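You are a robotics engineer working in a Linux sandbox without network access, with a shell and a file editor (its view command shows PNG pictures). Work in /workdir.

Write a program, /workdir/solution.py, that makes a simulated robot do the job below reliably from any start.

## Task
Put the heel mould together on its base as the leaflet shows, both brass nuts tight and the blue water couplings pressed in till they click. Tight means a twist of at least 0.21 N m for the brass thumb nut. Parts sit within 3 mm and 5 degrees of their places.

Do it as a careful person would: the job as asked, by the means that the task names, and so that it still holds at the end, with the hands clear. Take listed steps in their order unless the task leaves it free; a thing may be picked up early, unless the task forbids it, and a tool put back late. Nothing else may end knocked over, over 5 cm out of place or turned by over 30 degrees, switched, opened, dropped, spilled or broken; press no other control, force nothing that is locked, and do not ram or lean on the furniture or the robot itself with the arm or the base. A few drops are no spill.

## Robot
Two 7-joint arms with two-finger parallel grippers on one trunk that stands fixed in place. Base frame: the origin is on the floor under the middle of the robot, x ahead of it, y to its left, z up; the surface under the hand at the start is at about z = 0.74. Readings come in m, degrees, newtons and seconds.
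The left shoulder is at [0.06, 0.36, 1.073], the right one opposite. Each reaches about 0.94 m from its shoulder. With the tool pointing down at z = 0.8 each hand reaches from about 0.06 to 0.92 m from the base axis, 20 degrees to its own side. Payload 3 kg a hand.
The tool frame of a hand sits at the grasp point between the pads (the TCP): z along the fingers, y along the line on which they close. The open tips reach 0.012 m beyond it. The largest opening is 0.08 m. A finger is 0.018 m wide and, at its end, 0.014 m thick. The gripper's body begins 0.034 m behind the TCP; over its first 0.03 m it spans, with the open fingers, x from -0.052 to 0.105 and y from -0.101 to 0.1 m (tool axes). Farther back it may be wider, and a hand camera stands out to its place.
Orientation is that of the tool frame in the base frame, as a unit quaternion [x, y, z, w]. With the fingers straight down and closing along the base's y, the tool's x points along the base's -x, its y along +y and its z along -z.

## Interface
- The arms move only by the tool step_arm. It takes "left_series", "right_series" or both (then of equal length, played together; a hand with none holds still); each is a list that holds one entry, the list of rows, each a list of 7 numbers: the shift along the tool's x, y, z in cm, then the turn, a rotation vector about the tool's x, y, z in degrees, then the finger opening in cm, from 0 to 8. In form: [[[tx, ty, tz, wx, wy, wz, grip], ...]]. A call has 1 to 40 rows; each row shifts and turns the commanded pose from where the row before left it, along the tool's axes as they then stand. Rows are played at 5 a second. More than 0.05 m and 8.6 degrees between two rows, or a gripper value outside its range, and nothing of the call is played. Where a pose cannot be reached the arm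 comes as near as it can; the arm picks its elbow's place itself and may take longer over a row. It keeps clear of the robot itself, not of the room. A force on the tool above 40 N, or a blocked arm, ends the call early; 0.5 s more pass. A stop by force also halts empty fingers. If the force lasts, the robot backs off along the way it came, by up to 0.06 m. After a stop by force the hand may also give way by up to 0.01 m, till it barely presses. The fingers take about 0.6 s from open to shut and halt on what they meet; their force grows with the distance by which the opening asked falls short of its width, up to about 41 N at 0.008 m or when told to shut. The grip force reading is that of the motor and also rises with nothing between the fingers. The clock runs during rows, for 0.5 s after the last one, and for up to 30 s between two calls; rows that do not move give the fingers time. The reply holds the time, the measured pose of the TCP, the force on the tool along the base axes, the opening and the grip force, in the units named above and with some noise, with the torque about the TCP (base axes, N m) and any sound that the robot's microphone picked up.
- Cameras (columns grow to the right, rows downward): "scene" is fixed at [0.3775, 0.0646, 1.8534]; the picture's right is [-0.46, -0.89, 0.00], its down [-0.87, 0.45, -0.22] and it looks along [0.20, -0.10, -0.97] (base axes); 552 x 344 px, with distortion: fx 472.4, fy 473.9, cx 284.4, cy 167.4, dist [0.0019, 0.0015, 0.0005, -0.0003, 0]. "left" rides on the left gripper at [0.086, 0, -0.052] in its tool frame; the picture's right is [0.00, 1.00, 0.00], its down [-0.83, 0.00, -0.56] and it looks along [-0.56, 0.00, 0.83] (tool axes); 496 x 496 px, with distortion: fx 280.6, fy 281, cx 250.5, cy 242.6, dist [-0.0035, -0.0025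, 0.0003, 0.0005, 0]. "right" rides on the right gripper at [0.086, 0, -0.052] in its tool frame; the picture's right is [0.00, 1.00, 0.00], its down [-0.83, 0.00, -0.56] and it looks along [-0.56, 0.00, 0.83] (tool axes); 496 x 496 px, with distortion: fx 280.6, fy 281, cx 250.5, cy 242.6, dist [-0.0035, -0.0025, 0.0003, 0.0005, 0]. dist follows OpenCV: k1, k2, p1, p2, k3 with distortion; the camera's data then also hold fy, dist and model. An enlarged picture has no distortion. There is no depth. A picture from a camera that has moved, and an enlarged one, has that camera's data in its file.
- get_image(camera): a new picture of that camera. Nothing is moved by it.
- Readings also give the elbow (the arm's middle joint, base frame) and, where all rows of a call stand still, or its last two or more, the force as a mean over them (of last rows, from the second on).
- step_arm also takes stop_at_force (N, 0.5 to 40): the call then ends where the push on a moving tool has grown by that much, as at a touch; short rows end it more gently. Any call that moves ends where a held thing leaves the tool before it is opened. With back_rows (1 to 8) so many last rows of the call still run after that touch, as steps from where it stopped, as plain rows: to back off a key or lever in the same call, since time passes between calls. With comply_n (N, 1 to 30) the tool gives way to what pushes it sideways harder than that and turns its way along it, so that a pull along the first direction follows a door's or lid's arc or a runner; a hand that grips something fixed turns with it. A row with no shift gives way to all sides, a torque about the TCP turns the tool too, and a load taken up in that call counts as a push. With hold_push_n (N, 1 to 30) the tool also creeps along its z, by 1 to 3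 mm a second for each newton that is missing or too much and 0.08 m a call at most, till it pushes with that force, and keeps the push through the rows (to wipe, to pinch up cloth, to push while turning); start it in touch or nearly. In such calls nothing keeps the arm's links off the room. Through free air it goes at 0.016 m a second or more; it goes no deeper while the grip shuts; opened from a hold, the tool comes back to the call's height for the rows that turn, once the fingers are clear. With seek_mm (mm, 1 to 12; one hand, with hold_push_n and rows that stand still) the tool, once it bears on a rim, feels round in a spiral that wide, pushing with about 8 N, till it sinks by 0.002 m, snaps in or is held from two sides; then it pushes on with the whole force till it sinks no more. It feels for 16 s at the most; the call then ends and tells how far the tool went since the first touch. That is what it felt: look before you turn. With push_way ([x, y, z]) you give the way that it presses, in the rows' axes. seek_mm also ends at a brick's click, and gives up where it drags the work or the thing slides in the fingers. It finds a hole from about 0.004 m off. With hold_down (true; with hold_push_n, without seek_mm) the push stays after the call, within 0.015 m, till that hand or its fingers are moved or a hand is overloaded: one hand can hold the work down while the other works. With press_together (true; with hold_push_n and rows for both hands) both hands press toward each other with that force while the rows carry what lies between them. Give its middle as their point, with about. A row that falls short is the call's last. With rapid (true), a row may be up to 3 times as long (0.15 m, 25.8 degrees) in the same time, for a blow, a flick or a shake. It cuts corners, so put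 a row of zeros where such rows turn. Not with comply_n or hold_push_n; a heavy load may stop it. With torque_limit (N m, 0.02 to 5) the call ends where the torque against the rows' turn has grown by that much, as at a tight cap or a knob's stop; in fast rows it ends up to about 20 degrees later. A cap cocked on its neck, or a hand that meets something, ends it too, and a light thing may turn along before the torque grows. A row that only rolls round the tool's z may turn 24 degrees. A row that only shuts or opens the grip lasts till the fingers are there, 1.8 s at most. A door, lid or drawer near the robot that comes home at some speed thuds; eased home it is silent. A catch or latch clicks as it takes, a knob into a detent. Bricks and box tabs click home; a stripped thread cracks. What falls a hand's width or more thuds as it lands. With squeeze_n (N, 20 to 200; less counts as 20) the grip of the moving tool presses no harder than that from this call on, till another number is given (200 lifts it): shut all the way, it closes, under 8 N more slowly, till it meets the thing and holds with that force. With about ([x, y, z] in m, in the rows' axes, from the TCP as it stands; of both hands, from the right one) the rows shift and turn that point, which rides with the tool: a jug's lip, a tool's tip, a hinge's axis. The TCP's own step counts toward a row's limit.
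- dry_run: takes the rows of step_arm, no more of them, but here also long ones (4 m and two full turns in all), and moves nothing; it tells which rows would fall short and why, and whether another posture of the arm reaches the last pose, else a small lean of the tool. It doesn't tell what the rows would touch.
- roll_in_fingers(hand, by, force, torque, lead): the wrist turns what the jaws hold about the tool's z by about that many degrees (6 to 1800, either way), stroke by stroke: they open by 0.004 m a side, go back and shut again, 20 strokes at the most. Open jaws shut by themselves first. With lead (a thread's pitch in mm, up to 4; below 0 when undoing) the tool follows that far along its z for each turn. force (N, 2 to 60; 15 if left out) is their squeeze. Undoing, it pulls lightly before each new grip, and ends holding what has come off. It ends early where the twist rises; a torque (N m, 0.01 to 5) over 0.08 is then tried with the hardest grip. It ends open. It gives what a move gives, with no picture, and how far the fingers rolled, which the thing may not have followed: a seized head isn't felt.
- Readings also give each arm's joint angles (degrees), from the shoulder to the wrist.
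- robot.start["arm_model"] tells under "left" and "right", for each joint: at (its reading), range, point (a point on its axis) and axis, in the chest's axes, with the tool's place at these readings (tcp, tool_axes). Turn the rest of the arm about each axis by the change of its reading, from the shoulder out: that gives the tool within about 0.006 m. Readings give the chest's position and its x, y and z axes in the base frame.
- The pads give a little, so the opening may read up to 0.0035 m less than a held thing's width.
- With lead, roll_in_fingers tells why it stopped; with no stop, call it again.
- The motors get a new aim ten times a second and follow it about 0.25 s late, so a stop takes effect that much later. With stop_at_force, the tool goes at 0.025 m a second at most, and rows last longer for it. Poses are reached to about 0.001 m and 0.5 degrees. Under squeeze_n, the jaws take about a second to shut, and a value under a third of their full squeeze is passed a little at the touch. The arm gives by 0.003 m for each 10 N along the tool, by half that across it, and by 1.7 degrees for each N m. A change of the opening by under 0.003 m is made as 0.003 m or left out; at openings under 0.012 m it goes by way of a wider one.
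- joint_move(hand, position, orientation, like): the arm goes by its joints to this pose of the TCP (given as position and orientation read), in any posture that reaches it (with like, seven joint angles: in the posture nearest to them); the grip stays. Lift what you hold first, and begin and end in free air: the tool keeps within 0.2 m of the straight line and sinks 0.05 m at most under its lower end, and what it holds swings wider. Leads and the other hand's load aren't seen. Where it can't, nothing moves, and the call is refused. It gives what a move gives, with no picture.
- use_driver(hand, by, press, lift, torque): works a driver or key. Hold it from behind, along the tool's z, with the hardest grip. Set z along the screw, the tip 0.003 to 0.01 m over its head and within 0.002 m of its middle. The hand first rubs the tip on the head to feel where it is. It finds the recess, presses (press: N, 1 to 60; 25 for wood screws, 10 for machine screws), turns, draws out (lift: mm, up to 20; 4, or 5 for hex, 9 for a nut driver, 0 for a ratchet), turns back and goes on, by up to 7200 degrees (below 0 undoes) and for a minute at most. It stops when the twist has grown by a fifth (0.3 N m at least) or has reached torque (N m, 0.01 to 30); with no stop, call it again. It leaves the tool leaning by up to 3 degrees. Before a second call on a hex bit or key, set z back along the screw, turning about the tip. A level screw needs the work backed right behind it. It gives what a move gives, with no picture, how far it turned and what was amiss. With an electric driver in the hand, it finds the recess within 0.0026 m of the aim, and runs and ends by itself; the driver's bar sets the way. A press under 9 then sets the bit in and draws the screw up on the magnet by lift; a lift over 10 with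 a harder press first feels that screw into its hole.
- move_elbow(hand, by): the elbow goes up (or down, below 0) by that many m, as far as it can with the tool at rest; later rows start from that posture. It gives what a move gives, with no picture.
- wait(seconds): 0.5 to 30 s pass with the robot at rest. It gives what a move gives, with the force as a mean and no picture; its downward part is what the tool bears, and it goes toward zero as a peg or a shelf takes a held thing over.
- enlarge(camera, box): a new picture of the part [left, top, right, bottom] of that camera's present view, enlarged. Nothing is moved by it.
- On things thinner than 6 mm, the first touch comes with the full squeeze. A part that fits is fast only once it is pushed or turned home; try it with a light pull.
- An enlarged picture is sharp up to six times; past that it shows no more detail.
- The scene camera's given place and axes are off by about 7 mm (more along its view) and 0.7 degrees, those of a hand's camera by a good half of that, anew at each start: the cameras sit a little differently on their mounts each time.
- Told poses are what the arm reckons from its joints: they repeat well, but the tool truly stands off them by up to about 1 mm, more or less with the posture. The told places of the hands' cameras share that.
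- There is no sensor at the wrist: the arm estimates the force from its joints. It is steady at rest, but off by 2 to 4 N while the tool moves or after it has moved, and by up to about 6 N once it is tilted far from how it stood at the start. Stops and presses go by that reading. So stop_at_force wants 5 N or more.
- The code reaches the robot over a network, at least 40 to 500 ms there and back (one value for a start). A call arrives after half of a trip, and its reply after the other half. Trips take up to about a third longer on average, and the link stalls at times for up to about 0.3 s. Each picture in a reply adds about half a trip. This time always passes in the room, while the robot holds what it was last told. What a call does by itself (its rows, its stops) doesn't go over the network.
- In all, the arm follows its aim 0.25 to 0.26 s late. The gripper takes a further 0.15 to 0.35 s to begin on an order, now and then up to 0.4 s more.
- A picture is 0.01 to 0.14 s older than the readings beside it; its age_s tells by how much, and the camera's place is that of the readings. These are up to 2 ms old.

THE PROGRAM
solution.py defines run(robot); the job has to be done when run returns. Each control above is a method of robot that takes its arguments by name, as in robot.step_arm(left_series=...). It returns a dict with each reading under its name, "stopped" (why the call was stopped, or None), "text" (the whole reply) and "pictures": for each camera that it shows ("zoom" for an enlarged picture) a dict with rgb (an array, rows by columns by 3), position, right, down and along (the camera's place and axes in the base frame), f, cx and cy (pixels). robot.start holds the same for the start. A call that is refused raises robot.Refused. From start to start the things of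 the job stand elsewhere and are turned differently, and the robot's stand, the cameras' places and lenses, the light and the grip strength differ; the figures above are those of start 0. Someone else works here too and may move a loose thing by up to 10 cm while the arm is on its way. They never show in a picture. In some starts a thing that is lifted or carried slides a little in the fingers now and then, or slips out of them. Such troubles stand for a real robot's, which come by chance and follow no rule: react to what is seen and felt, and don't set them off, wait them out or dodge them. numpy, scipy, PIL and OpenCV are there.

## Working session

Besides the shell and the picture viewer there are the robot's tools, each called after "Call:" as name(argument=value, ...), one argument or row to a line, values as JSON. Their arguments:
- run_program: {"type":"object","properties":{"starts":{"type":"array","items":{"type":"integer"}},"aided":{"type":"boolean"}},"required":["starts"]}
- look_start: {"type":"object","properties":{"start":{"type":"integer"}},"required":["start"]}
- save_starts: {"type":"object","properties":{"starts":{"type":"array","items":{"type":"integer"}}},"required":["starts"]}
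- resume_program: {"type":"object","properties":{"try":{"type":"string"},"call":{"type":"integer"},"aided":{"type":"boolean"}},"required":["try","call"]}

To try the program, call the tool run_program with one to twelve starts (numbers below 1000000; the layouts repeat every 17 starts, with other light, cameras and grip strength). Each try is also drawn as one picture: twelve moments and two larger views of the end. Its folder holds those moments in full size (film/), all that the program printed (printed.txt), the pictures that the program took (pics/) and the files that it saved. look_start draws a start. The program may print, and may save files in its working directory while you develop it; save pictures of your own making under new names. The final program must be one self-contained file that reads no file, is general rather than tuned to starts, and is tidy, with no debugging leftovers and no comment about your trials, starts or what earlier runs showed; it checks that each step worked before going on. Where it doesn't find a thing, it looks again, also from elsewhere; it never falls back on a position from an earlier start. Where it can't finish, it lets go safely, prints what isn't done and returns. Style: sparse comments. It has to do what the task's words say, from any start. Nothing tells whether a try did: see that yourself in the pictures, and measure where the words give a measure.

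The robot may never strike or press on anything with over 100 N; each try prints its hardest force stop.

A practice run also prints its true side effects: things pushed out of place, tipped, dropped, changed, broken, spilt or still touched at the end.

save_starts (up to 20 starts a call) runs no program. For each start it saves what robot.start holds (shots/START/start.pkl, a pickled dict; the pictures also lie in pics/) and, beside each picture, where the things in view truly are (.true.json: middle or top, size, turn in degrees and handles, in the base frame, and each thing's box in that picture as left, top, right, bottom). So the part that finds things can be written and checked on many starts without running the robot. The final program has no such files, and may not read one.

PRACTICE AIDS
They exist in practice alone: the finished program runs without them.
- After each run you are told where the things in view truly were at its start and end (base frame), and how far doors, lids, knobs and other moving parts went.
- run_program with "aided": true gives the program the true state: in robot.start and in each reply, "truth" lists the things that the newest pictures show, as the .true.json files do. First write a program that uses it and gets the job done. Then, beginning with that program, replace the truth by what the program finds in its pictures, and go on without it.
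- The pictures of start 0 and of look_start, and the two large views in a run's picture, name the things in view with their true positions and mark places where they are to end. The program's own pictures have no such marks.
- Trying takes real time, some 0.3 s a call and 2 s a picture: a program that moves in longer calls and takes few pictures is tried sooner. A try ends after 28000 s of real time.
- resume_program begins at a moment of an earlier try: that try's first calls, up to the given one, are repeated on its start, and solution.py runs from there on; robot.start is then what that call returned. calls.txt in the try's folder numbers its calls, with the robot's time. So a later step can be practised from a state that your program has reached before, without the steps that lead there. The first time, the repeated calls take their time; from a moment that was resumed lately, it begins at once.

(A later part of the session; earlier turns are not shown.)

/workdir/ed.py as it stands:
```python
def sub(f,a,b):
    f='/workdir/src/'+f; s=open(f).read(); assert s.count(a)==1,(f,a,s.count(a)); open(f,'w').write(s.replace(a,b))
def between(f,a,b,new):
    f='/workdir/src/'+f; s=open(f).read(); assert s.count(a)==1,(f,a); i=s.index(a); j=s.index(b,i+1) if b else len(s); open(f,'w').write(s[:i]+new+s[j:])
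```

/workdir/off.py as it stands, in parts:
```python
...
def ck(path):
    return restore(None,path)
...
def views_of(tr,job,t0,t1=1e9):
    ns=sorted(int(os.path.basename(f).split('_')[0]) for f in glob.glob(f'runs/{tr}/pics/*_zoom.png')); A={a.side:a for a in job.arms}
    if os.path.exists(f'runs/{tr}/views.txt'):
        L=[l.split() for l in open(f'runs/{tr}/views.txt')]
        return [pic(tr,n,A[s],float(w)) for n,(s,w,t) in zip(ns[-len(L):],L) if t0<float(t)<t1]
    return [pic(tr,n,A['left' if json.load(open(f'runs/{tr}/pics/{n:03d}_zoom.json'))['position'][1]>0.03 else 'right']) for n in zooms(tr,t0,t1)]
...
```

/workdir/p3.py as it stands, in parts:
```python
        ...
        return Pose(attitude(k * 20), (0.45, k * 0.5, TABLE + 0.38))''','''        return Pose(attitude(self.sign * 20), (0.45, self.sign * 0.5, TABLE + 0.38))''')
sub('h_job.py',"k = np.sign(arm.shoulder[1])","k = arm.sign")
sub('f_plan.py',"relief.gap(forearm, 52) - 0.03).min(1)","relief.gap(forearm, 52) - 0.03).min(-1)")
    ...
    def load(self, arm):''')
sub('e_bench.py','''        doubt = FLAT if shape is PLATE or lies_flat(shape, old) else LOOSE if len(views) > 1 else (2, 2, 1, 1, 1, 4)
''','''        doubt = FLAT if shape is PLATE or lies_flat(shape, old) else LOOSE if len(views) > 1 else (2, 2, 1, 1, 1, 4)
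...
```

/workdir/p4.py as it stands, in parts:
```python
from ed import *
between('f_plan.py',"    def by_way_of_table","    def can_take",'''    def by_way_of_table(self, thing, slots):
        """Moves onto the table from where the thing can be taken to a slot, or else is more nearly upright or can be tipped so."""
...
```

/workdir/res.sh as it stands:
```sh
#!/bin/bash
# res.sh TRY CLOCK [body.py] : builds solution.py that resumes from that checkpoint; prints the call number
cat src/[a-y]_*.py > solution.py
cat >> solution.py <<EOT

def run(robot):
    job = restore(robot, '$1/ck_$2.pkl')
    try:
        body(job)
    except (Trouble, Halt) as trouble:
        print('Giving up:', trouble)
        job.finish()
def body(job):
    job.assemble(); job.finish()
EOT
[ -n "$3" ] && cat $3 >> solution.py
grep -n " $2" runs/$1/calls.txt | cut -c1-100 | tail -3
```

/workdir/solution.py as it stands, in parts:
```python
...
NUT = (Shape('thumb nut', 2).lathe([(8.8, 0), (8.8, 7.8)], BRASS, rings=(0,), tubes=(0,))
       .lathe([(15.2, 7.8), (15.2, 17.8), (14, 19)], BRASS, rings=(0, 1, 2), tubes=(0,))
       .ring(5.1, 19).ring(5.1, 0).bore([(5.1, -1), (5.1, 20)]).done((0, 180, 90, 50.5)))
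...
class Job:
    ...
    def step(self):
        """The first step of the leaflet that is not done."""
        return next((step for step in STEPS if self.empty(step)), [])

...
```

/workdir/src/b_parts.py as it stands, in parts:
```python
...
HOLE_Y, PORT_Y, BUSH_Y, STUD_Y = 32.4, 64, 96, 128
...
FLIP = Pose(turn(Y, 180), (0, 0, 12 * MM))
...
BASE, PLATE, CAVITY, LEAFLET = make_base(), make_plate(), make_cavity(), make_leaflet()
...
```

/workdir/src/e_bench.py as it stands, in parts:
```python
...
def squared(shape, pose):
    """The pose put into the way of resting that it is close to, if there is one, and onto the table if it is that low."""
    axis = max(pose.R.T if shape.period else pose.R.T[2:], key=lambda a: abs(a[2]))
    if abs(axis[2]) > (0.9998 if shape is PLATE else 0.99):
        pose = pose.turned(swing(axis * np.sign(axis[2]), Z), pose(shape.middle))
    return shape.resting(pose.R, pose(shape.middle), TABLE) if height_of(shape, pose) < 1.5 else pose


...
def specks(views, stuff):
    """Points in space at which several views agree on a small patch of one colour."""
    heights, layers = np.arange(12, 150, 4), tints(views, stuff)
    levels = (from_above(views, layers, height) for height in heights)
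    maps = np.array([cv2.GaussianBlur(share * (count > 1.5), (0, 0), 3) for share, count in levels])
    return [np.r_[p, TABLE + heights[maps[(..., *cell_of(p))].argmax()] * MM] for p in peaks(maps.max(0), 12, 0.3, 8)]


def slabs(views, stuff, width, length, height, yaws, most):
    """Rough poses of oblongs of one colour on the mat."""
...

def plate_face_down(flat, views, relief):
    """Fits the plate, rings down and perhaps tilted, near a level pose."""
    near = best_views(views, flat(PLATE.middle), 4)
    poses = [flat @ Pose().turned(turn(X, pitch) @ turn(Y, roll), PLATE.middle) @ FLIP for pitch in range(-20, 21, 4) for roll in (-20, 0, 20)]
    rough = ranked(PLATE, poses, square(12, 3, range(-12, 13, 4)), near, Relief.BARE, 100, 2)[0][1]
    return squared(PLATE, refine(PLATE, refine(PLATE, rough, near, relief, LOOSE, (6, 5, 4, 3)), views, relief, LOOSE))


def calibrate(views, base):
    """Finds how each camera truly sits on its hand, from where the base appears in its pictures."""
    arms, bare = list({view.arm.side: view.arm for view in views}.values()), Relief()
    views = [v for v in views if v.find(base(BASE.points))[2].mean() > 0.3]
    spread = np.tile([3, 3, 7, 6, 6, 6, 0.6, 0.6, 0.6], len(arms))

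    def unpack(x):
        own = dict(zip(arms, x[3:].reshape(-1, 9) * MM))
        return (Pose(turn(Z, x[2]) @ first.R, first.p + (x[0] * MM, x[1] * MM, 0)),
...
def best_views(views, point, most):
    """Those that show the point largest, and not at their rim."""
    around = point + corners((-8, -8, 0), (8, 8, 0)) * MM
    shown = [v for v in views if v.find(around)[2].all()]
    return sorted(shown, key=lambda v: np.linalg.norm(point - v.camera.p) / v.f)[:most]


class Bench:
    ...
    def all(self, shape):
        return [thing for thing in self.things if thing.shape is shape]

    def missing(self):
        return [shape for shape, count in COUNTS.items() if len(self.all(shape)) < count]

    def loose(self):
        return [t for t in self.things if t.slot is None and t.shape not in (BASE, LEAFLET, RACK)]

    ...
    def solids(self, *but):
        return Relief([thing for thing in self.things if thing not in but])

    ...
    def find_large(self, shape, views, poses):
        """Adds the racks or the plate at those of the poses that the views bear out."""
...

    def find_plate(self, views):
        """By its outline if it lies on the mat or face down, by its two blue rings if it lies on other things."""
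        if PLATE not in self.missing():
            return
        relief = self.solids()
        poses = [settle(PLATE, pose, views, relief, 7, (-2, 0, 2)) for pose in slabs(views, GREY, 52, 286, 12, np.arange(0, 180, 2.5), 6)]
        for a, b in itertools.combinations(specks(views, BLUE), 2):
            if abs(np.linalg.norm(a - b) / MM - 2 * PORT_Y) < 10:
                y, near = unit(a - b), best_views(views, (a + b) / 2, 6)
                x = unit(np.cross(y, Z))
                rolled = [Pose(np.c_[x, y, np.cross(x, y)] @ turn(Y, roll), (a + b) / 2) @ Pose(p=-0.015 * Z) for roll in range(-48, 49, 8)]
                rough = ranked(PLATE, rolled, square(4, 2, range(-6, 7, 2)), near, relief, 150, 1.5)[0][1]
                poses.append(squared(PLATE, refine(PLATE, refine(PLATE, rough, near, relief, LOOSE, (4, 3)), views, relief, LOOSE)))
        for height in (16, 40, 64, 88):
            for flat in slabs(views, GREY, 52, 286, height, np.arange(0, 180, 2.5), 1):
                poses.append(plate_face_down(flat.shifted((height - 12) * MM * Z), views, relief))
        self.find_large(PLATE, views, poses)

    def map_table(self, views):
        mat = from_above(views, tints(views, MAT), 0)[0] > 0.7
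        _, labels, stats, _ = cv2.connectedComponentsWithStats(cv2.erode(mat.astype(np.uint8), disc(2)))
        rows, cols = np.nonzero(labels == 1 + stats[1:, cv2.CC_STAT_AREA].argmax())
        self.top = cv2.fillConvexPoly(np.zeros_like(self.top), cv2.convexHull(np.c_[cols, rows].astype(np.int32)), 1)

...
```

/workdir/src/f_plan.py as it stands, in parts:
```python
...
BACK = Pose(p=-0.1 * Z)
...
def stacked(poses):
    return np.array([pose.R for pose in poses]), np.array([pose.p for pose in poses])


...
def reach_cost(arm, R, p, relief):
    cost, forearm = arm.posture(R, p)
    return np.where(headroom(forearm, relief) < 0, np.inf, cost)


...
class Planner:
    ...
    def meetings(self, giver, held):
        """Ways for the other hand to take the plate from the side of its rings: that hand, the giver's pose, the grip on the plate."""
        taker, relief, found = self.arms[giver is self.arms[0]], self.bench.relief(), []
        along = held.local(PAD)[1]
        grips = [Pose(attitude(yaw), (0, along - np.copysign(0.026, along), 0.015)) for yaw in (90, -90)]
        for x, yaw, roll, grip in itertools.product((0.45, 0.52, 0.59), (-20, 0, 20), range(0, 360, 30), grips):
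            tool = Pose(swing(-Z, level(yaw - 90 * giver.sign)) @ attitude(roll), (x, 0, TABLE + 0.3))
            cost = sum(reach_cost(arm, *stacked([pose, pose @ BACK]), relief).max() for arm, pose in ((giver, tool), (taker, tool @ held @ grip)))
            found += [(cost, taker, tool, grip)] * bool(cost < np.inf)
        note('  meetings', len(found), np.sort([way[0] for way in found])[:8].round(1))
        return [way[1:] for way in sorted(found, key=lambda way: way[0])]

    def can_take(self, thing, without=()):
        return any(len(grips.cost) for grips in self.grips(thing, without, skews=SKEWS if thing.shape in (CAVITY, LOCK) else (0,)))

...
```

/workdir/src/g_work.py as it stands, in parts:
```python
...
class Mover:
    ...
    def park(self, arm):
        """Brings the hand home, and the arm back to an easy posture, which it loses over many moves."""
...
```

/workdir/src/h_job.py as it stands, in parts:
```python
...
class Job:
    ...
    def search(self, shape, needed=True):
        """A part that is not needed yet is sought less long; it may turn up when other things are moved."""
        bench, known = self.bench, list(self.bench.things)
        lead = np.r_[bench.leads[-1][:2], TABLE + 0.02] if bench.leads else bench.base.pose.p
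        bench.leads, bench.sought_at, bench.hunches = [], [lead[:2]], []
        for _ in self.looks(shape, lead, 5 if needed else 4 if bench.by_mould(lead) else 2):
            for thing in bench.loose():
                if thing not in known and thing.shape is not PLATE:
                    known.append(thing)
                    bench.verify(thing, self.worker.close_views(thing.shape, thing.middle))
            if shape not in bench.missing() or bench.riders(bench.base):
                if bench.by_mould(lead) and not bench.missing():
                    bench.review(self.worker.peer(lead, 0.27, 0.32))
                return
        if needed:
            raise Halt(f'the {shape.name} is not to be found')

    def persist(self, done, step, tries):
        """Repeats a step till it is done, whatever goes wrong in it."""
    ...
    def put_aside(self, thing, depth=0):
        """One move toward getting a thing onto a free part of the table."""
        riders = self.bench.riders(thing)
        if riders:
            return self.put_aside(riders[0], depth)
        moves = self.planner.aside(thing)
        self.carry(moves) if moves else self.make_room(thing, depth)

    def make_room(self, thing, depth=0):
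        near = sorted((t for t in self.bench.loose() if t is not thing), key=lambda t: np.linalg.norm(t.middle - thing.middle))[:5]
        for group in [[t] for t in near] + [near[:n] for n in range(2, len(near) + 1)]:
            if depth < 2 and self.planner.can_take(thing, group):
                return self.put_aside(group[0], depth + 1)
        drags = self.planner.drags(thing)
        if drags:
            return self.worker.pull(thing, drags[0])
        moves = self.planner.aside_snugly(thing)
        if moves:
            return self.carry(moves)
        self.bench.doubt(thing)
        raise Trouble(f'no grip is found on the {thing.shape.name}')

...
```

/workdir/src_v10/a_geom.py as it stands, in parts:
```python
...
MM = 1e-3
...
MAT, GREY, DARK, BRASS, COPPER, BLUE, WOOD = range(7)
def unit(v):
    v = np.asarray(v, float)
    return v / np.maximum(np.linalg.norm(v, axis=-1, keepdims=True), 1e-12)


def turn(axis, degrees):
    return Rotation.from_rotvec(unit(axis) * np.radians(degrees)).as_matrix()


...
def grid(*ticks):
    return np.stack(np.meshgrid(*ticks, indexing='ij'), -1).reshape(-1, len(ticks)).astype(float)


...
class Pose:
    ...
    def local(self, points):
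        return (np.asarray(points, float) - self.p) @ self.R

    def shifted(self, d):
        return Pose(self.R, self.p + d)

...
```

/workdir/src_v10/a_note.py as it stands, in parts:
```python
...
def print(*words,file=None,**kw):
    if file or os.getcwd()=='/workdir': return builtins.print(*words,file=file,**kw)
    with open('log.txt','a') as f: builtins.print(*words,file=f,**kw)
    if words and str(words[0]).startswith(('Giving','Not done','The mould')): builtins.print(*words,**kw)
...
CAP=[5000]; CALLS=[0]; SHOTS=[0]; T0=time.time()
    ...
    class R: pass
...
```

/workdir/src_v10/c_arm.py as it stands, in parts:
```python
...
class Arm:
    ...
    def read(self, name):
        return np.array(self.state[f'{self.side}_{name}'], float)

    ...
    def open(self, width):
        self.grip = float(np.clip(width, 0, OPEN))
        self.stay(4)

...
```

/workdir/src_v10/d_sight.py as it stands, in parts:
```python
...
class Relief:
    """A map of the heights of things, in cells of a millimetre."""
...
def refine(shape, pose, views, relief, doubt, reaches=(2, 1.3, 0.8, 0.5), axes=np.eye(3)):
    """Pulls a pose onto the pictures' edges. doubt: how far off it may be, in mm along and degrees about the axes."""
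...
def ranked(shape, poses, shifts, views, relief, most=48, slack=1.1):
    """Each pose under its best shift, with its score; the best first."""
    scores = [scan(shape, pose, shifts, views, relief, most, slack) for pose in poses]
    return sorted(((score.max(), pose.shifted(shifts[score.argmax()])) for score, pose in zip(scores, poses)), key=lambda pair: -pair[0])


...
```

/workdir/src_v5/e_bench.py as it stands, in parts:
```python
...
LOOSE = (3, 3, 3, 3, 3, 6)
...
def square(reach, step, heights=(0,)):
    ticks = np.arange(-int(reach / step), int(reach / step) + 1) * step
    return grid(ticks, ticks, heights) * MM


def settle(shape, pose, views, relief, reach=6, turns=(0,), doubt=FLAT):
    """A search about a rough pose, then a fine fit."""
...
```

View /workdir/v/a.png

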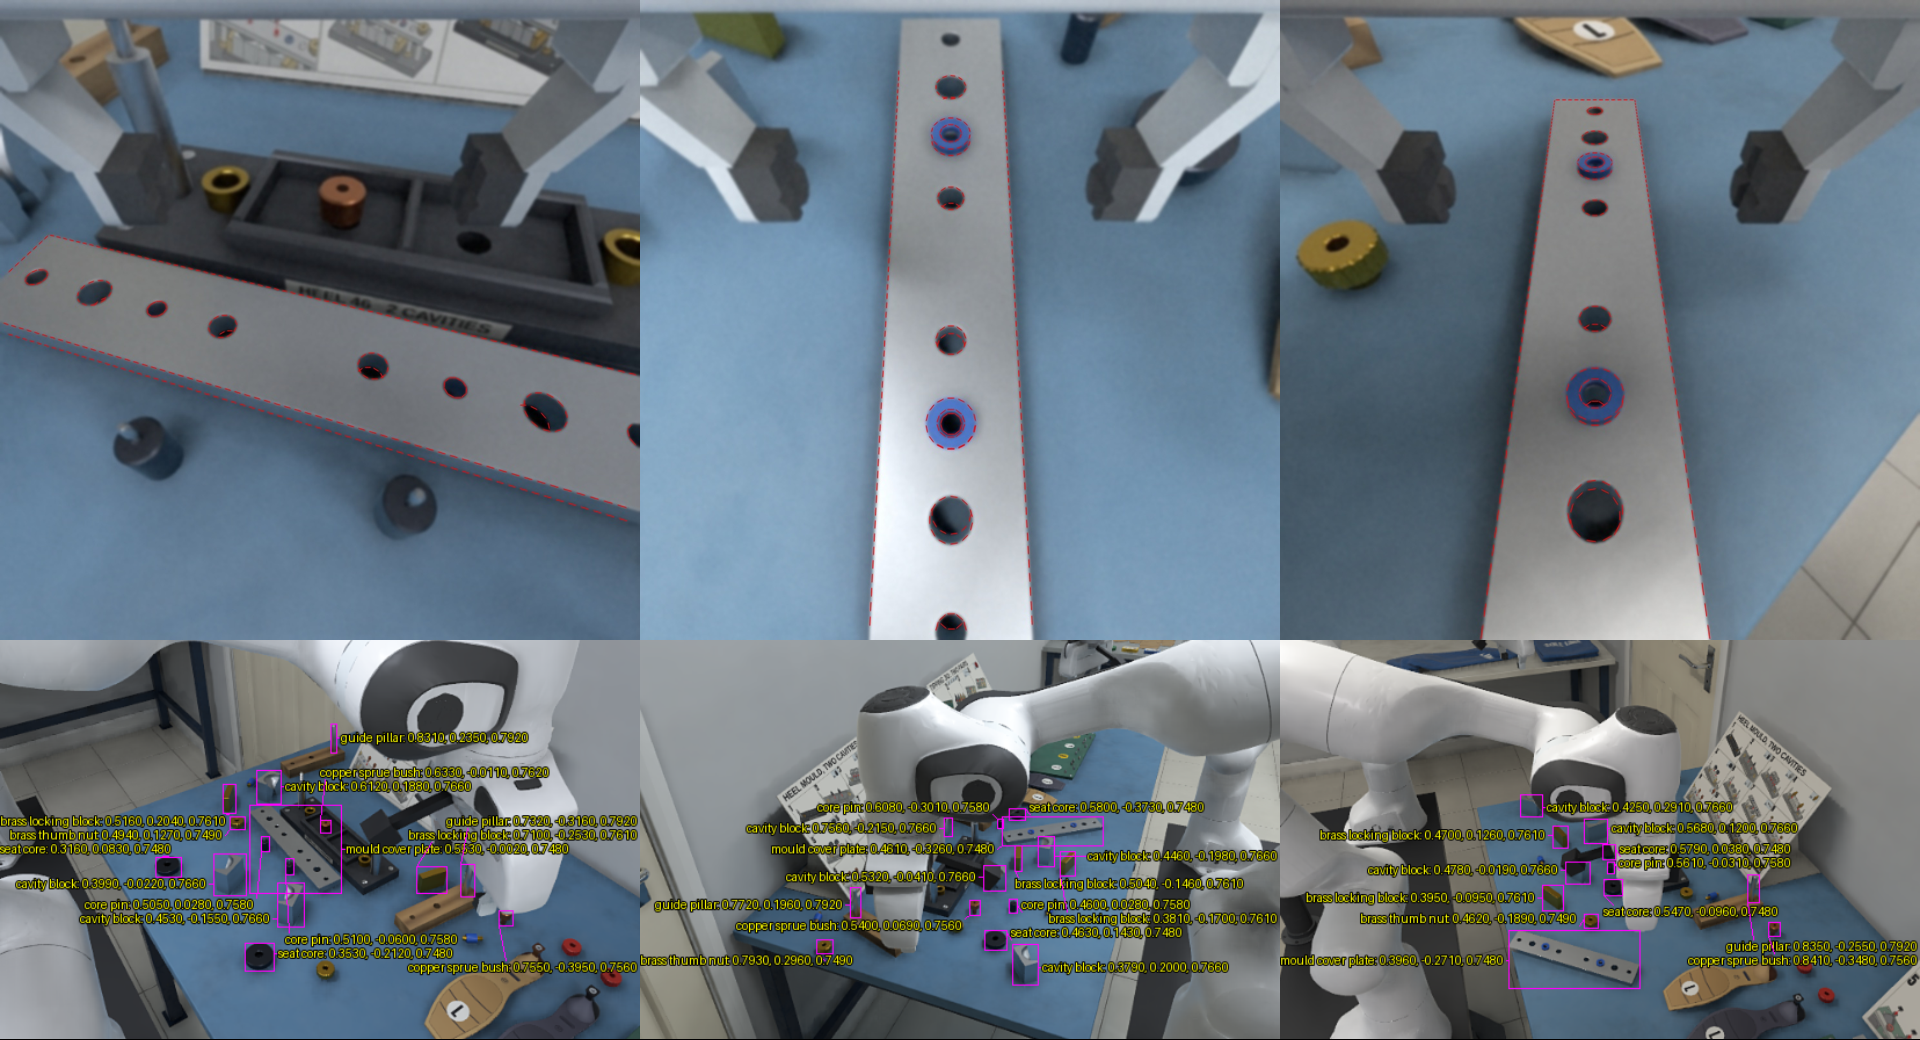

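```bash
cd /workdir; cat > /tmp/e.py <<'E'
from ed import *
between('e_bench.py',"    def find_plate(self, views):","    def map_table(self, views):",'''    def find_plate(self, views):
        """By its outline if it lies on the mat or face down, by its two blue rings if it lies on other things."""
        if PLATE not in self.missing():
            return
        relief, rings, yaws = self.solids(), specks(views, BLUE), np.arange(0, 180, 2.5)
        poses = [settle(PLATE, pose, views, relief, 7, (-2, 0, 2)) for pose in slabs(views, GREY, 52, 286, 12, yaws, 6)]
        turned = [settle(PLATE, (pose @ FLIP).shifted(4 * MM * Z), views, relief) for pose in poses]
        turned += [plate_face_down(pose.shifted((height - 12) * MM * Z), views, relief)
                   for height in (20, 42, 64, 86) for pose in slabs(views, GREY, 52, 286, height, yaws, 1)]
        poses += [pose for pose in turned if all(np.linalg.norm(np.abs(pose.local(ring)) - PORT_Y * MM * Y) > 0.015 for ring in rings)]
        poses += [plate_by_rings(a, b, views, relief) for a, b in itertools.combinations(rings, 2)
                  if abs(np.linalg.norm(a - b) / MM - 2 * PORT_Y) < 10]
        self.find_large(PLATE, views, poses)

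''')
between('e_bench.py',"def plate_face_down(flat, views, relief):","def calibrate(views, base):",'''def plate_by_rings(a, b, views, relief):
    y, near = unit(a - b), best_views(views, (a + b) / 2, 6)
    x = unit(np.cross(y, Z))
    rolled = [Pose(np.c_[x, y, np.cross(x, y)] @ turn(Y, roll), (a + b) / 2) @ Pose(p=-0.015 * Z) for roll in range(-48, 49, 8)]
    rough = ranked(PLATE, rolled, square(4, 2, range(-6, 7, 2)), near, relief, 150, 1.5)[0][1]
    return squared(PLATE, refine(PLATE, refine(PLATE, rough, near, relief, LOOSE, (4, 3)), views, relief, LOOSE))


def plate_face_down(flat, views, relief):
    """Fits the plate, rings down and perhaps tilted, near a level pose."""
    near, turns = best_views(views, flat(PLATE.middle), 4), grid(range(-20, 21, 4), (-20, 0, 20))
    poses = [flat @ Pose().turned(turn(X, pitch) @ turn(Y, roll), PLATE.middle) @ FLIP for pitch, roll in turns]
    rough = ranked(PLATE, poses, square(12, 3, range(-12, 13, 4)), near, Relief.BARE, 100, 2)[0][1]
    return squared(PLATE, refine(PLATE, refine(PLATE, rough, near, relief, LOOSE, (6, 5, 4, 3)), views, relief, LOOSE))


''')
sub('h_job.py',"                if thing not in known and thing.shape is not PLATE:","                if thing not in known:")
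sub('h_job.py','''        near = sorted((t for t in self.bench.loose() if t is not thing), key=lambda t: np.linalg.norm(t.middle - thing.middle))[:5]
''','''        skin = thing.pose(thing.shape.skin[:300])
        gaps = {t: np.linalg.norm(skin - t.middle, axis=1).min() - t.shape.radius for t in self.bench.loose() if t is not thing}
        near = sorted(gaps, key=gaps.get)[:5]
''')
sub('h_job.py','''        drags = self.planner.drags(thing)
''','''        for neighbour in near if thing.shape is PLATE and depth < 2 else ():
            if gaps[neighbour] < 0.025 and neighbour.height >= thing.height - 2 and self.planner.can_take(neighbour):
                return self.put_aside(neighbour, depth + 1)
        drags = self.planner.drags(thing)
''')
sub('f_plan.py','''            cost = sum(reach_cost(arm, *stacked([pose, pose @ BACK]), relief).max() for arm, pose in ((giver, tool), (taker, tool @ held @ grip)))
''','''            hands = (giver, tool), (taker, tool @ held @ grip)
            cost = sum(reach_cost(arm, *stacked([pose, pose @ BACK]), relief).max() for arm, pose in hands)
''')
E
PYTHONPATH=. python3 /tmp/e.py; cat > /tmp/t.py <<'E'
exec(open('off.py').read())
for tr in sys.argv[1:]:
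    L=open(f'runs/{tr}/log.txt').read()
    for m in re.finditer(r'INJECT.*?([\d.]+)\n',L):
        t=float(m.group(1)); cks=sorted(float(os.path.basename(f)[3:-4]) for f in glob.glob(f'runs/{tr}/ck_*.pkl'))
        c=[x for x in cks if x>=t-0.05][0]; job=ck(f'{tr}/ck_{c:.1f}.pkl'); views=views_of(tr,job,t)[:2]; B=job.bench
        for p in B.all(PLATE): B.things.remove(p)
        LOG=[]; note=lambda *w: LOG.append(w)
        t0=time.time(); B.find_plate(views); print(tr,t,f'{time.time()-t0:.0f}s', 'found' if B.all(PLATE) else 'NONE', [(w[2].round(3).tolist(),int(w[4]),round(w[5],2),round(w[7],1)) for w in LOG if w[0]=='  large'][:3])
E
python3 /tmp/t.py 058_start86 058_start88 058_start90 058_start93 058_start95 058_start97 2>&1 | sed 's/np.float64//g' & python3 /tmp/t.py 034_start86 034_start90 034_start93 034_start95 034_start97 034_start89 034_start99 2>&1 | sed 's/np.float64//g' > /tmp/o2; wait; cat /tmp/o2
```

```text
058_start86 412.1 9s found [([0.588, 0.142, 0.776], 170, (0.83), (24.0)), ([0.598, 0.111, 0.782], 170, (0.59), (14.7)), ([0.92, 0.288, 0.813], 159, (0.61), (12.1))]
058_start88 350.6 9s found [([0.63, 0.154, 0.77], 159, (0.9), (27.0)), ([0.706, 0.01, 0.756], 179, (0.56), (7.6)), ([0.737, 0.376, 0.756], 179, (0.31), (4.9))]
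058_start90 259.8 7s found [([0.523, -0.158, 0.771], 173, (0.54), (13.9)), ([0.399, 0.202, 0.788], 165, (0.37), (6.8)), ([0.52, -0.145, 0.756], 179, (0.33), (3.1))]
058_start93 361.1 8s found [([0.558, -0.01, 0.756], 179, (0.8), (20.5)), ([0.558, -0.01, 0.756], 180, (0.8), (20.4)), ([0.558, -0.009, 0.741], 0, (0.64), (16.2))]
058_start95 344.3 8s found [([0.614, 0.018, 0.772], 0, (0.83), (24.1)), ([0.615, -0.038, 0.757], 173, (0.41), (6.4)), ([0.636, 0.32, 0.756], 179, (0.33), (3.3))]
058_start97 303.2 7s found [([0.501, -0.22, 0.772], 167, (0.85), (24.8)), ([0.521, -0.205, 0.774], 168, (0.51), (11.6)), ([0.616, -0.056, 0.756], 179, (0.37), (3.2))]
034_start86 362.9 8s found [([0.459, -0.244, 0.74], 0, (0.85), (25.6)), ([0.459, -0.244, 0.74], 0, (0.85), (25.6)), ([0.618, -0.052, 0.831], 158, (0.36), (3.8))]
034_start86 1039.3 8s found [([0.542, -0.114, 0.741], 0, (0.75), (22.8)), ([0.542, -0.114, 0.74], 0, (0.7), (20.7)), ([0.256, -0.747, 0.756], 179, (0.67), (3.6))]
034_start90 200.4 8s found [([0.445, 0.051, 0.762], 10, (0.82), (24.8)), ([0.255, 0.207, 0.811], 153, (0.31), (4.8)), ([0.214, 0.123, 0.74], 0, (0.2), (0.5))]
034_start90 768.0 8s found [([0.441, 0.024, 0.74], 0, (0.75), (21.9)), ([0.441, 0.025, 0.74], 0, (0.73), (21.3)), ([0.469, 0.172, 0.812], 130, (0.35), (4.4))]
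034_start93 308.9 8s found [([0.712, -0.119, 0.762], 8, (0.89), (28.0)), ([0.708, -0.146, 0.778], 171, (0.73), (18.2)), ([0.616, -0.053, 0.757], 179, (0.5), (9.4))]
034_start93 1089.7 8s found [([0.514, -0.102, 0.756], 180, (0.86), (24.2)), ([0.514, -0.102, 0.756], 180, (0.86), (24.2)), ([0.514, -0.102, 0.756], 179, (0.85), (23.9))]
034_start95 268.6 8s found [([0.429, -0.065, 0.772], 11, (0.77), (22.3)), ([0.427, -0.097, 0.791], 168, (0.63), (13.6)), ([0.427, -0.066, 0.74], 0, (0.28), (0.3))]
034_start97 235.0 8s found [([0.438, 0.146, 0.74], 0, (0.91), (26.7)), ([0.438, 0.146, 0.74], 0, (0.9), (26.2)), ([0.451, 0.172, 0.78], 158, (0.52), (9.3))]
034_start97 911.1 7s found [([0.493, 0.043, 0.756], 180, (0.93), (27.5)), ([0.493, 0.043, 0.756], 179, (0.93), (27.5)), ([0.494, 0.043, 0.741], 0, (0.42), (8.8))]
034_start89 299.4 7s found [([0.602, 0.126, 0.767], 170, (0.91), (23.1)), ([0.993, 0.284, 0.756], 179, (0.62), (10.6)), ([0.987, 0.282, 0.74], 0, (0.62), (9.0))]
034_start99 296.5 7s found [([0.39, -0.248, 0.739], 0, (0.76), (23.6)), ([0.39, -0.248, 0.74], 0, (0.7), (21.4)), ([0.208, -0.22, 0.756], 179, (0.25), (3.4))]
034_start99 968.0 8s found [([0.541, 0.007, 0.756], 179, (0.83), (24.8)), ([0.541, 0.007, 0.756], 180, (0.77), (22.3)), ([0.541, 0.007, 0.756], 180, (0.76), (22.1))]
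```

```bash
cd /workdir; cat > /tmp/e.py <<'E'
from ed import *
between('e_bench.py',"def plate_face_down(flat, views, relief):","def calibrate(views, base):",'''def plate_face_down(flat, views, relief):
    """Fits the plate, rings down and perhaps tilted, near a level pose. Its holes repeat, so it is also slid lengthwise."""
    near, turns = best_views(views, flat(PLATE.middle), 4), grid(range(-20, 21, 4), (-20, 0, 20))
    poses = [flat @ Pose().turned(turn(X, pitch) @ turn(Y, roll), PLATE.middle) @ FLIP for pitch, roll in turns]
    pose = ranked(PLATE, poses, square(12, 3, range(-12, 13, 4)), near, Relief.BARE, 100, 2)[0][1]
    for reaches in (6, 5, 4, 3), (4, 3, 2):
        pose = refine(PLATE, pose, near, Relief.BARE, LOOSE, reaches)
        pose = ranked(PLATE, [pose], grid((-2, 0, 2), range(-40, 41, 2), range(-4, 5, 2)) @ pose.R.T * MM, near, Relief.BARE, 200)[0][1]
    return squared(PLATE, refine(PLATE, pose, views, relief, LOOSE))


''')
E
PYTHONPATH=. python3 /tmp/e.py; python3 /tmp/t.py 058_start86 058_start88 058_start90 058_start93 058_start95 058_start97 034_start86 2>&1 | sed 's/np.float64//g' & python3 /tmp/t.py 034_start90 034_start93 034_start95 034_start97 034_start89 034_start99 2>&1 | sed 's/np.float64//g' > /tmp/o2; wait; cat /tmp/o2
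```

```text
058_start86 412.1 9s found [([0.588, 0.142, 0.776], 170, (0.83), (23.9)), ([0.588, 0.142, 0.776], 170, (0.83), (23.9)), ([0.905, 0.096, 0.756], 179, (0.47), (4.7))]
058_start88 350.6 8s found [([0.63, 0.154, 0.77], 159, (0.9), (27.0)), ([0.706, 0.01, 0.756], 179, (0.56), (7.6)), ([0.737, 0.376, 0.756], 179, (0.31), (4.9))]
058_start90 259.8 8s found [([0.522, -0.16, 0.773], 171, (0.83), (24.4)), ([0.473, 0.222, 0.781], 168, (0.45), (10.7)), ([0.52, -0.145, 0.756], 179, (0.33), (3.1))]
058_start93 361.1 8s found [([0.558, -0.01, 0.756], 179, (0.8), (20.5)), ([0.558, -0.01, 0.756], 180, (0.8), (20.4)), ([0.558, -0.009, 0.741], 0, (0.64), (16.2))]
058_start95 344.3 10s found [([0.614, 0.018, 0.772], 0, (0.83), (24.1)), ([0.62, -0.042, 0.763], 165, (0.29), (3.4)), ([0.636, 0.32, 0.756], 179, (0.33), (3.3))]
058_start97 303.2 8s found [([0.501, -0.22, 0.772], 167, (0.85), (24.8)), ([0.501, -0.22, 0.772], 167, (0.85), (24.8)), ([0.616, -0.056, 0.756], 179, (0.37), (3.2))]
034_start86 362.9 9s found [([0.459, -0.244, 0.74], 0, (0.85), (25.6)), ([0.459, -0.244, 0.74], 0, (0.85), (25.6)), ([0.623, -0.029, 0.825], 156, (0.35), (4.2))]
034_start86 1039.3 8s found [([0.542, -0.114, 0.741], 0, (0.75), (22.8)), ([0.542, -0.114, 0.74], 0, (0.7), (20.7)), ([0.256, -0.747, 0.756], 179, (0.67), (3.6))]
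034_start90 200.4 8s found [([0.445, 0.051, 0.762], 10, (0.82), (24.8)), ([0.281, 0.233, 0.823], 155, (0.32), (4.8)), ([0.214, 0.123, 0.74], 0, (0.2), (0.5))]
034_start90 768.0 8s found [([0.441, 0.024, 0.74], 0, (0.75), (21.9)), ([0.441, 0.025, 0.74], 0, (0.73), (21.3)), ([0.545, 0.206, 0.785], 130, (0.38), (4.9))]
034_start93 308.9 8s found [([0.712, -0.119, 0.762], 8, (0.89), (28.0)), ([0.616, -0.053, 0.757], 179, (0.5), (9.4)), ([0.848, -0.122, 0.756], 179, (0.5), (7.2))]
034_start93 1089.7 8s found [([0.514, -0.102, 0.756], 180, (0.86), (24.2)), ([0.514, -0.102, 0.756], 180, (0.86), (24.2)), ([0.514, -0.102, 0.756], 179, (0.85), (23.9))]
034_start95 268.6 9s found [([0.429, -0.065, 0.772], 11, (0.77), (22.3)), ([0.427, -0.066, 0.74], 0, (0.28), (0.3)), ([0.624, -0.042, 0.756], 179, (0.37), (-1.7))]
034_start97 235.0 9s found [([0.438, 0.146, 0.74], 0, (0.91), (26.7)), ([0.438, 0.146, 0.74], 0, (0.9), (26.2)), ([0.204, -0.001, 0.756], 179, (0.36), (5.9))]
034_start97 911.1 7s found [([0.493, 0.043, 0.756], 180, (0.93), (27.5)), ([0.493, 0.043, 0.756], 179, (0.93), (27.5)), ([0.494, 0.043, 0.741], 0, (0.42), (8.8))]
034_start89 299.4 8s found [([0.602, 0.126, 0.767], 170, (0.91), (23.2)), ([0.993, 0.284, 0.756], 179, (0.62), (10.6)), ([0.987, 0.282, 0.74], 0, (0.62), (9.0))]
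034_start99 296.5 8s found [([0.39, -0.248, 0.739], 0, (0.76), (23.6)), ([0.39, -0.248, 0.74], 0, (0.7), (21.4)), ([0.208, -0.22, 0.756], 179, (0.25), (3.4))]
034_start99 968.0 8s found [([0.541, 0.007, 0.756], 179, (0.83), (24.8)), ([0.541, 0.007, 0.756], 180, (0.77), (22.5)), ([0.541, 0.007, 0.756], 180, (0.76), (22.2))]
```

```bash
cd /workdir; cat > /tmp/b.py <<'E'
def body(job):
    W = job.worker; B = job.bench; CAP[0] = 2000
    job.persist(job.plate_is_near, job.fetch_plate, 25)
    job.persist(lambda: not W.held and any(p.pose.R[2, 2] > 0.99 for p in B.all(PLATE)), job.fill, 12)
    print('The mould plate is turned')
    for a in job.arms: W.park(a)
E
./res.sh 058_start93 361.1 /tmp/b.py; ls runs/034_start99/ck_* | tr '\n' ' '; grep -n -B2 -A3 " 968.0" runs/034_start99/calls.txt
```

```text
169:169 361.1 s step_arm
runs/034_start99/ck_1003.1.pkl runs/034_start99/ck_1051.7.pkl runs/034_start99/ck_1141.3.pkl runs/034_start99/ck_1349.8.pkl runs/034_start99/ck_1430.4.pkl runs/034_start99/ck_191.9.pkl runs/034_start99/ck_235.6.pkl runs/034_start99/ck_261.8.pkl runs/034_start99/ck_271.9.pkl runs/034_start99/ck_296.5.pkl runs/034_start99/ck_318.3.pkl runs/034_start99/ck_365.2.pkl runs/034_start99/ck_401.0.pkl runs/034_start99/ck_447.3.pkl runs/034_start99/ck_481.2.pkl runs/034_start99/ck_492.6.pkl runs/034_start99/ck_546.1.pkl runs/034_start99/ck_612.1.pkl runs/034_start99/ck_665.1.pkl runs/034_start99/ck_713.9.pkl runs/034_start99/ck_761.4.pkl runs/034_start99/ck_807.3.pkl runs/034_start99/ck_851.0.pkl runs/034_start99/ck_896.6.pkl runs/034_start99/ck_944.9.pkl runs/034_start99/ck_968.0.pkl 514-514 961.9 s step_arm
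515-515 962.2 s dry_run
516:516 968.0 s step_arm
517-517 969.0 s step_arm
518-518 969.3 s dry_run
519-519 973.1 s step_arm
```

Call:
resume_program(
  try="058_start93",
  call=169,
  aided=true,
)

```text
start 93: the program ran to its end; ended at 754 s after 161 calls; force stops 0; side effects: none; picture: runs/059_start93/film.png
truly, at the start (base frame, m): mould cover plate middle [0.776, -0.067, 0.748], turned -88.0 degrees; core pin middle [0.715, -0.076, 0.758], turned 78.0 degrees; cavity block middle [0.399, -0.022, 0.766], turned -62.0 degrees; cavity block middle [0.612, 0.188, 0.766], turned 110.0 degrees; brass locking block middle [0.516, 0.204, 0.761], turned 140.0 degrees; seat core middle [0.316, 0.083, 0.748], turned -2.0 degrees; guide pillar middle [0.831, 0.235, 0.792], turned -93.0 degrees; copper sprue bush middle [0.633, -0.011, 0.762], turned -88.0 degrees; core pin middle [0.703, -0.177, 0.758], turned -59.0 degrees; cavity block middle [0.453, -0.155, 0.766], turned -54.0 degrees; cavity block middle [0.854, -0.359, 0.766], turned -100.0 degrees; brass locking block middle [0.71, -0.253, 0.761], turned 78.0 degrees; seat core middle [0.353, -0.212, 0.748], turned -114.0 degrees; guide pillar middle [0.732, -0.316, 0.792], turned -95.0 degrees; copper sprue bush middle [0.755, -0.395, 0.756], turned 17.0 degrees; brass thumb nut middle [0.494, 0.127, 0.749], turned -131.0 degrees
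truly, at the end (base frame, m): mould cover plate middle [0.535, -0.002, 0.748], turned -95.0 degrees; core pin middle [0.42, 0.148, 0.758], turned 48.0 degrees; cavity block middle [0.399, -0.022, 0.766], turned -62.0 degrees; cavity block middle [0.612, 0.188, 0.766], turned 110.0 degrees; brass locking block middle [0.516, 0.204, 0.761], turned 140.0 degrees; seat core middle [0.316, 0.083, 0.748], turned -2.0 degrees; guide pillar middle [0.831, 0.235, 0.792], turned -93.0 degrees; copper sprue bush middle [0.633, -0.011, 0.762], turned -88.0 degrees; core pin middle [0.416, 0.079, 0.758], turned -45.0 degrees; cavity block middle [0.453, -0.155, 0.766], turned -54.0 degrees; cavity block middle [0.854, -0.359, 0.766], turned -100.0 degrees; brass locking block middle [0.71, -0.253, 0.761], turned 78.0 degrees; seat core middle [0.353, -0.212, 0.748], turned -114.0 degrees; guide pillar middle [0.732, -0.316, 0.792], turned -95.0 degrees; copper sprue bush middle [0.755, -0.395, 0.756], turned 17.0 degrees; brass thumb nut middle [0.472, 0.032, 0.749], turned -117.0 degrees
The mould plate is turned
```

```bash
cd /workdir; grep -E "^==|Retrying|pulled|verify|  meet|  both|STOP|CK" runs/059_start93/log.txt | cut -c1-170; ./res.sh 034_start99 968.0 /dev/null; cat >> solution.py <<'E'
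def body(job):
    CAP[0] = 2600
    job.persist(lambda: not job.step() or job.step()[0].shape is NUT, job.fill, 40)
    print('The mould has its plate')
    for a in job.arms: job.worker.park(a)
E
sed -n '/INJECT Retry False/,+4p' runs/034_start99/log.txt | cut -c1-150
```

```text
  verify cover plate [ 0.558 -0.011  0.748] 0.9 1.0 23.75 1.36 0.08
CK ck_421.9.pkl real 362
== core pin [ 0.51  -0.062  0.758] to [0.416 0.078 0.74 ] right 2.39 yaw 0 lean 8 z 20.4 > yaw 15 lean 8 z 20.4 clock 421.9
CK ck_470.1.pkl real 405
== core pin [0.505 0.026 0.758] to [0.42  0.148 0.74 ] left 2.58 yaw -30 lean 15 z 17.3 > yaw -15 lean 15 z 17.3 clock 470.1
CK ck_519.5.pkl real 458
== thumb nut [0.494 0.126 0.75 ] to [0.472 0.032 0.74 ] left 3.63 yaw -30 lean 8 z 19.1 > yaw -15 lean 8 z 19.1 clock 519.5
CK ck_558.7.pkl real 502
== pull cover plate [ 0.558 -0.011  0.748] right 0 yaw 30 lean 0 z 27.6 [-22.   8.  -3.]
  pulled [3.3 0.5 3.8] [ 4.  -1.9  5.9] None
CK ck_589.5.pkl real 533
  verify cover plate [ 0.541 -0.002  0.748] 0.89 1.0 24.65 0.29 0.07
CK ck_643.5.pkl real 580
  meetings 101 [6.2 6.2 6.2 6.2 6.2 6.2 6.2 6.2]
  s013  meet 0.79 [0.0015 0.     0.0016] [ -44.   81.   72.  126.  -64.  -22. -168.] [  3.  32.   0. 103.  78. 102. -97.]
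  both 0.05 [ 1.6  2.5 -0.6] [-2.1  6.  -8. ] [0.2 0.7 0.2]
CK ck_705.7.pkl real 654
== cover plate [ 0.534 -0.002  0.748] to [ 0.534 -0.002  0.74 ] left 0.88 yaw -95 lean -0 z 15.0 > yaw -95 lean -0 z 15.0 clock 705.7
CK ck_747.4.pkl real 717
516:516 968.0 s step_arm
INJECT Retry False [ 0.586 -0.006  0.909] 0.0 968.0
Retrying: the cover plate slipped out
CK ck_968.0.pkl real 1027
  large cover plate [0.5395 0.0074 0.7409] 176.14 0.02 0.61 0.96 16.64
found cover plate
```

Call:
resume_program(
  try="034_start99",
  call=516,
  aided=true,
)

```text
start 99: the program ran to its end; ended at 2374 s after 656 calls; force stops 0; side effects: none; picture: runs/060_start99/film.png
truly, at the start (base frame, m): mould cover plate middle [0.768, 0.106, 0.748], turned -92.0 degrees; core pin middle [0.55, 0.186, 0.758], turned 61.0 degrees; cavity block middle [0.338, 0.277, 0.766], turned -14.0 degrees; cavity block middle [0.676, 0.238, 0.766], turned 92.0 degrees; brass locking block middle [0.837, 0.359, 0.761], turned -12.0 degrees; seat core middle [0.591, 0.282, 0.748], turned -110.0 degrees; guide pillar middle [0.768, 0.367, 0.792], turned -90.0 degrees; copper sprue bush middle [0.539, 0.144, 0.756], turned -86.0 degrees; core pin middle [0.478, 0.001, 0.758], turned -161.0 degrees; cavity block middle [0.523, -0.104, 0.766], turned 83.0 degrees; cavity block middle [0.829, -0.28, 0.766], turned 119.0 degrees; brass locking block middle [0.554, 0.002, 0.761], turned -40.0 degrees; seat core middle [0.607, -0.153, 0.748], turned 81.0 degrees; guide pillar middle [0.732, -0.255, 0.792], turned -99.0 degrees; copper sprue bush middle [0.797, -0.148, 0.756], turned -163.0 degrees; brass thumb nut middle [0.527, 0.264, 0.749], turned -15.0 degrees
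truly, at the end (base frame, m): mould cover plate middle [0.527, 0.007, 0.748], turned -94.0 degrees; core pin middle [0.635, 0.022, 0.764], turned 91.0 degrees; cavity block middle [0.635, 0.008, 0.786], turned -90.0 degrees; cavity block middle [0.635, 0.073, 0.786], turned -90.0 degrees; brass locking block middle [0.635, -0.013, 0.781], turned 90.0 degrees; seat core middle [0.635, 0.086, 0.815], turned -81.0 degrees; guide pillar middle [0.635, 0.151, 0.794], turned -135.0 degrees; copper sprue bush middle [0.411, 0.217, 0.757], turned 118.0 degrees; core pin middle [0.635, 0.087, 0.764], turned -160.0 degrees; cavity block middle [0.635, 0.102, 0.786], turned 90.0 degrees; cavity block middle [0.635, 0.037, 0.786], turned 90.0 degrees; brass locking block middle [0.635, 0.123, 0.781], turned -90.0 degrees; seat core middle [0.636, 0.023, 0.815], turned -54.0 degrees; guide pillar middle [0.635, -0.041, 0.794], turned -119.0 degrees; copper sprue bush middle [0.797, -0.148, 0.756], turned -163.0 degrees; brass thumb nut middle [0.527, 0.264, 0.749], turned -15.0 degrees
Giving up: the cover plate is not to be found
Not done: cover plate, thumb nut at +128 mm, thumb nut at -128 mm, sprue bush at +32 mm, sprue bush at -32 mm, water coupling at +64 mm, water coupling at -64 mm
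```

```bash
cd /workdir; grep -v -E "^  no |review|hunch" runs/060_start99/log.txt | awk '/large/{n++; if(n>2) next} !/large/{n=0} {print}' | cut -c1-170 | head -90
```

```text
  large cover plate [0.5413 0.0071 0.7564] -3.99 179.92 0.86 0.99 25.45
found cover plate
  large cover plate [0.5406 0.0071 0.756 ] 176.28 180.0 0.77 0.99 22.25
  large cover plate [0.5406 0.0071 0.756 ] -3.73 180.0 0.76 0.99 22.24
gone sprue bush [0.539 0.144 0.756]
found sprue bush [0.4127 0.2138 0.7567] 179 0.82 0.83 6.74 0.0 1
  verify cover plate [0.54  0.008 0.747] 0.9 1.0 25.01 1.48 0.34
  elbow right 21.91
  elbow now 5.22 [-0.   0.5  0.6]
  verify sprue bush [0.411 0.217 0.756] 0.75 0.94 7.81 3.39 0.01
CK ck_1073.8.pkl real 968
== pull cover plate [0.54  0.008 0.747] left 0 yaw 0 lean 0 z 27.5 [-14.   0.  -3.]
  s001  confirm 0.9 0.99 24.9 0.98 0.14
  lower [0.3 0.3 0.6] [-1.8  1.2  3.3] None 
  pulled [1.6 0.2 3.7] [ 1.9 -1.1  6.5] None
CK ck_1098.3.pkl real 998
  large cover plate [0.5293 0.0066 0.756 ] -3.84 180.0 0.77 1.0 21.42
found cover plate
  large cover plate [0.5293 0.0066 0.756 ] -3.85 180.0 0.77 1.0 21.34
  large cover plate [0.5291 0.0068 0.7564] -3.8 179.93 0.75 1.0 20.81
  elbow left 25.21
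  elbow now 13.53 [ 0.2 -0.5 -0.8]
  verify cover plate [0.529 0.007 0.748] 0.88 1.0 24.05 0.52 0.09
CK ck_1139.7.pkl real 1038
== pull cover plate [0.529 0.007 0.748] right 0 yaw 30 lean 0 z 27.5 [-4.  0. -3.]
  s002  confirm 0.94 0.99 26.55 0.66 0.28
  lower [ 1.3 -0.3  0.4] [ 1.9 -0.1  4.8] None 
  pulled [3.5 0.1 3.5] [ 5.7 -0.2  9.9] None
CK ck_1173.3.pkl real 1067
  large cover plate [0.5274 0.0073 0.756 ] -3.83 179.88 0.87 1.0 24.79
found cover plate
  large cover plate [0.5275 0.0073 0.756 ] -3.82 180.0 0.86 1.0 24.29
  large cover plate [0.5275 0.0073 0.756 ] -3.82 180.0 0.86 1.0 24.22
  elbow left 22.74
  elbow now 8.28 [ 0.5 -0.2  0.2]
  verify cover plate [0.528 0.007 0.747] 0.87 1.0 23.67 0.75 0.08
CK ck_1217.3.pkl real 1105
== pull cover plate [0.528 0.007 0.747] right 0 yaw 45 lean 0 z 27.4 [-2.  0. -3.]
  s003  confirm 0.77 0.99 19.56 0.97 0.28
  lower [ 0.9 -0.3  0.6] [1.8 0.6 1.7] None 
  pulled [ 2.8 -0.3  3.5] [ 3.2 -0.2  8.3] None
CK ck_1249.5.pkl real 1135
  large cover plate [0.527  0.0068 0.7562] -3.73 179.89 0.73 1.0 21.22
found cover plate
  large cover plate [0.5271 0.0068 0.756 ] -3.76 180.0 0.72 1.0 21.0
  large cover plate [0.5271 0.0068 0.756 ] -3.76 180.0 0.72 1.0 20.99
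  elbow left 23.93
  elbow now 11.12 [0.2 0.3 0.2]
  verify cover plate [0.527 0.007 0.747] 0.79 1.0 22.12 1.21 0.12
CK ck_1299.4.pkl real 1183
== pull cover plate [0.527 0.007 0.747] right 0 yaw 30 lean 0 z 27.2 [-2.  0. -3.]
  s004  confirm 0.94 0.99 26.24 0.67 0.2
  lower [ 0.1 -0.1  0.8] [ 0.8 -0.6  5.6] None 
  pulled [ 2.  -0.1  3.8] [ 3.9 -1.1 11.1] None
CK ck_1320.6.pkl real 1206
  large cover plate [0.5275 0.0073 0.7557] -3.83 179.88 0.84 1.0 23.63
found cover plate
  large cover plate [0.5275 0.0072 0.7564] -3.78 178.72 0.7 0.99 18.91
  large cover plate [0.5275 0.0072 0.7564] -3.78 178.2 0.7 0.99 18.67
  verify cover plate [0.528 0.007 0.747] 0.9 1.0 24.57 0.51 0.07
CK ck_1364.0.pkl real 1243
== pull cover plate [0.528 0.007 0.747] right 0 yaw 45 lean 0 z 27.5 [-2.  0. -3.]
  s005  confirm 0.83 0.99 21.53 0.93 0.29
  lower [-0.6  0.2  0.5] [ 0.7 -1.   4.8] None 
  pulled [1.4 0.2 3.5] [ 2.7 -1.2  9.9] None
CK ck_1396.3.pkl real 1273
  large cover plate [0.527  0.0069 0.7563] -3.68 179.9 0.73 1.0 21.32
found cover plate
  large cover plate [0.527 0.007 0.756] -3.67 180.0 0.73 1.0 21.22
  large cover plate [0.527 0.007 0.756] -3.67 180.0 0.73 1.0 21.22
  elbow left 22.9
  elbow now 9.9 [-0.3 -0.1 -0.6]
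  elbow left 22.86
  elbow now 8.67 [ 0.4  0.1 -0.2]
  verify cover plate [0.528 0.007 0.747] 0.8 1.0 22.36 1.29 0.15
CK ck_1446.8.pkl real 1321
== pull cover plate [0.528 0.007 0.747] right 0 yaw 30 lean 0 z 27.2 [-2.  0. -3.]
  s006  confirm 0.93 0.99 26.13 0.93 0.23
  lower [0.4 0.5 1.3] [ 0.6 -0.9  3.6] None 
  pulled [2.3 0.5 4. ] [ 3.4 -1.6  8.7] None
CK ck_1468.5.pkl real 1347
  large cover plate [0.5273 0.0074 0.7557] -3.82 179.89 0.84 1.0 23.65
found cover plate
  large cover plate [0.5274 0.0073 0.756 ] -3.8 180.0 0.75 0.99 20.68
  large cover plate [0.5274 0.0073 0.756 ] -3.8 180.0 0.75 0.99 20.67
  verify cover plate [0.527 0.007 0.748] 0.89 1.0 24.47 0.53 0.06
CK ck_1511.5.pkl real 1391
== pull cover plate [0.527 0.007 0.748] right 0 yaw 30 lean 0 z 27.6 [-2.  0. -3.]
  s007  confirm 0.94 0.99 26.25 0.77 0.28
  lower [0.5 0.4 0.4] [ 1.  -1.3  4.5] None 
```

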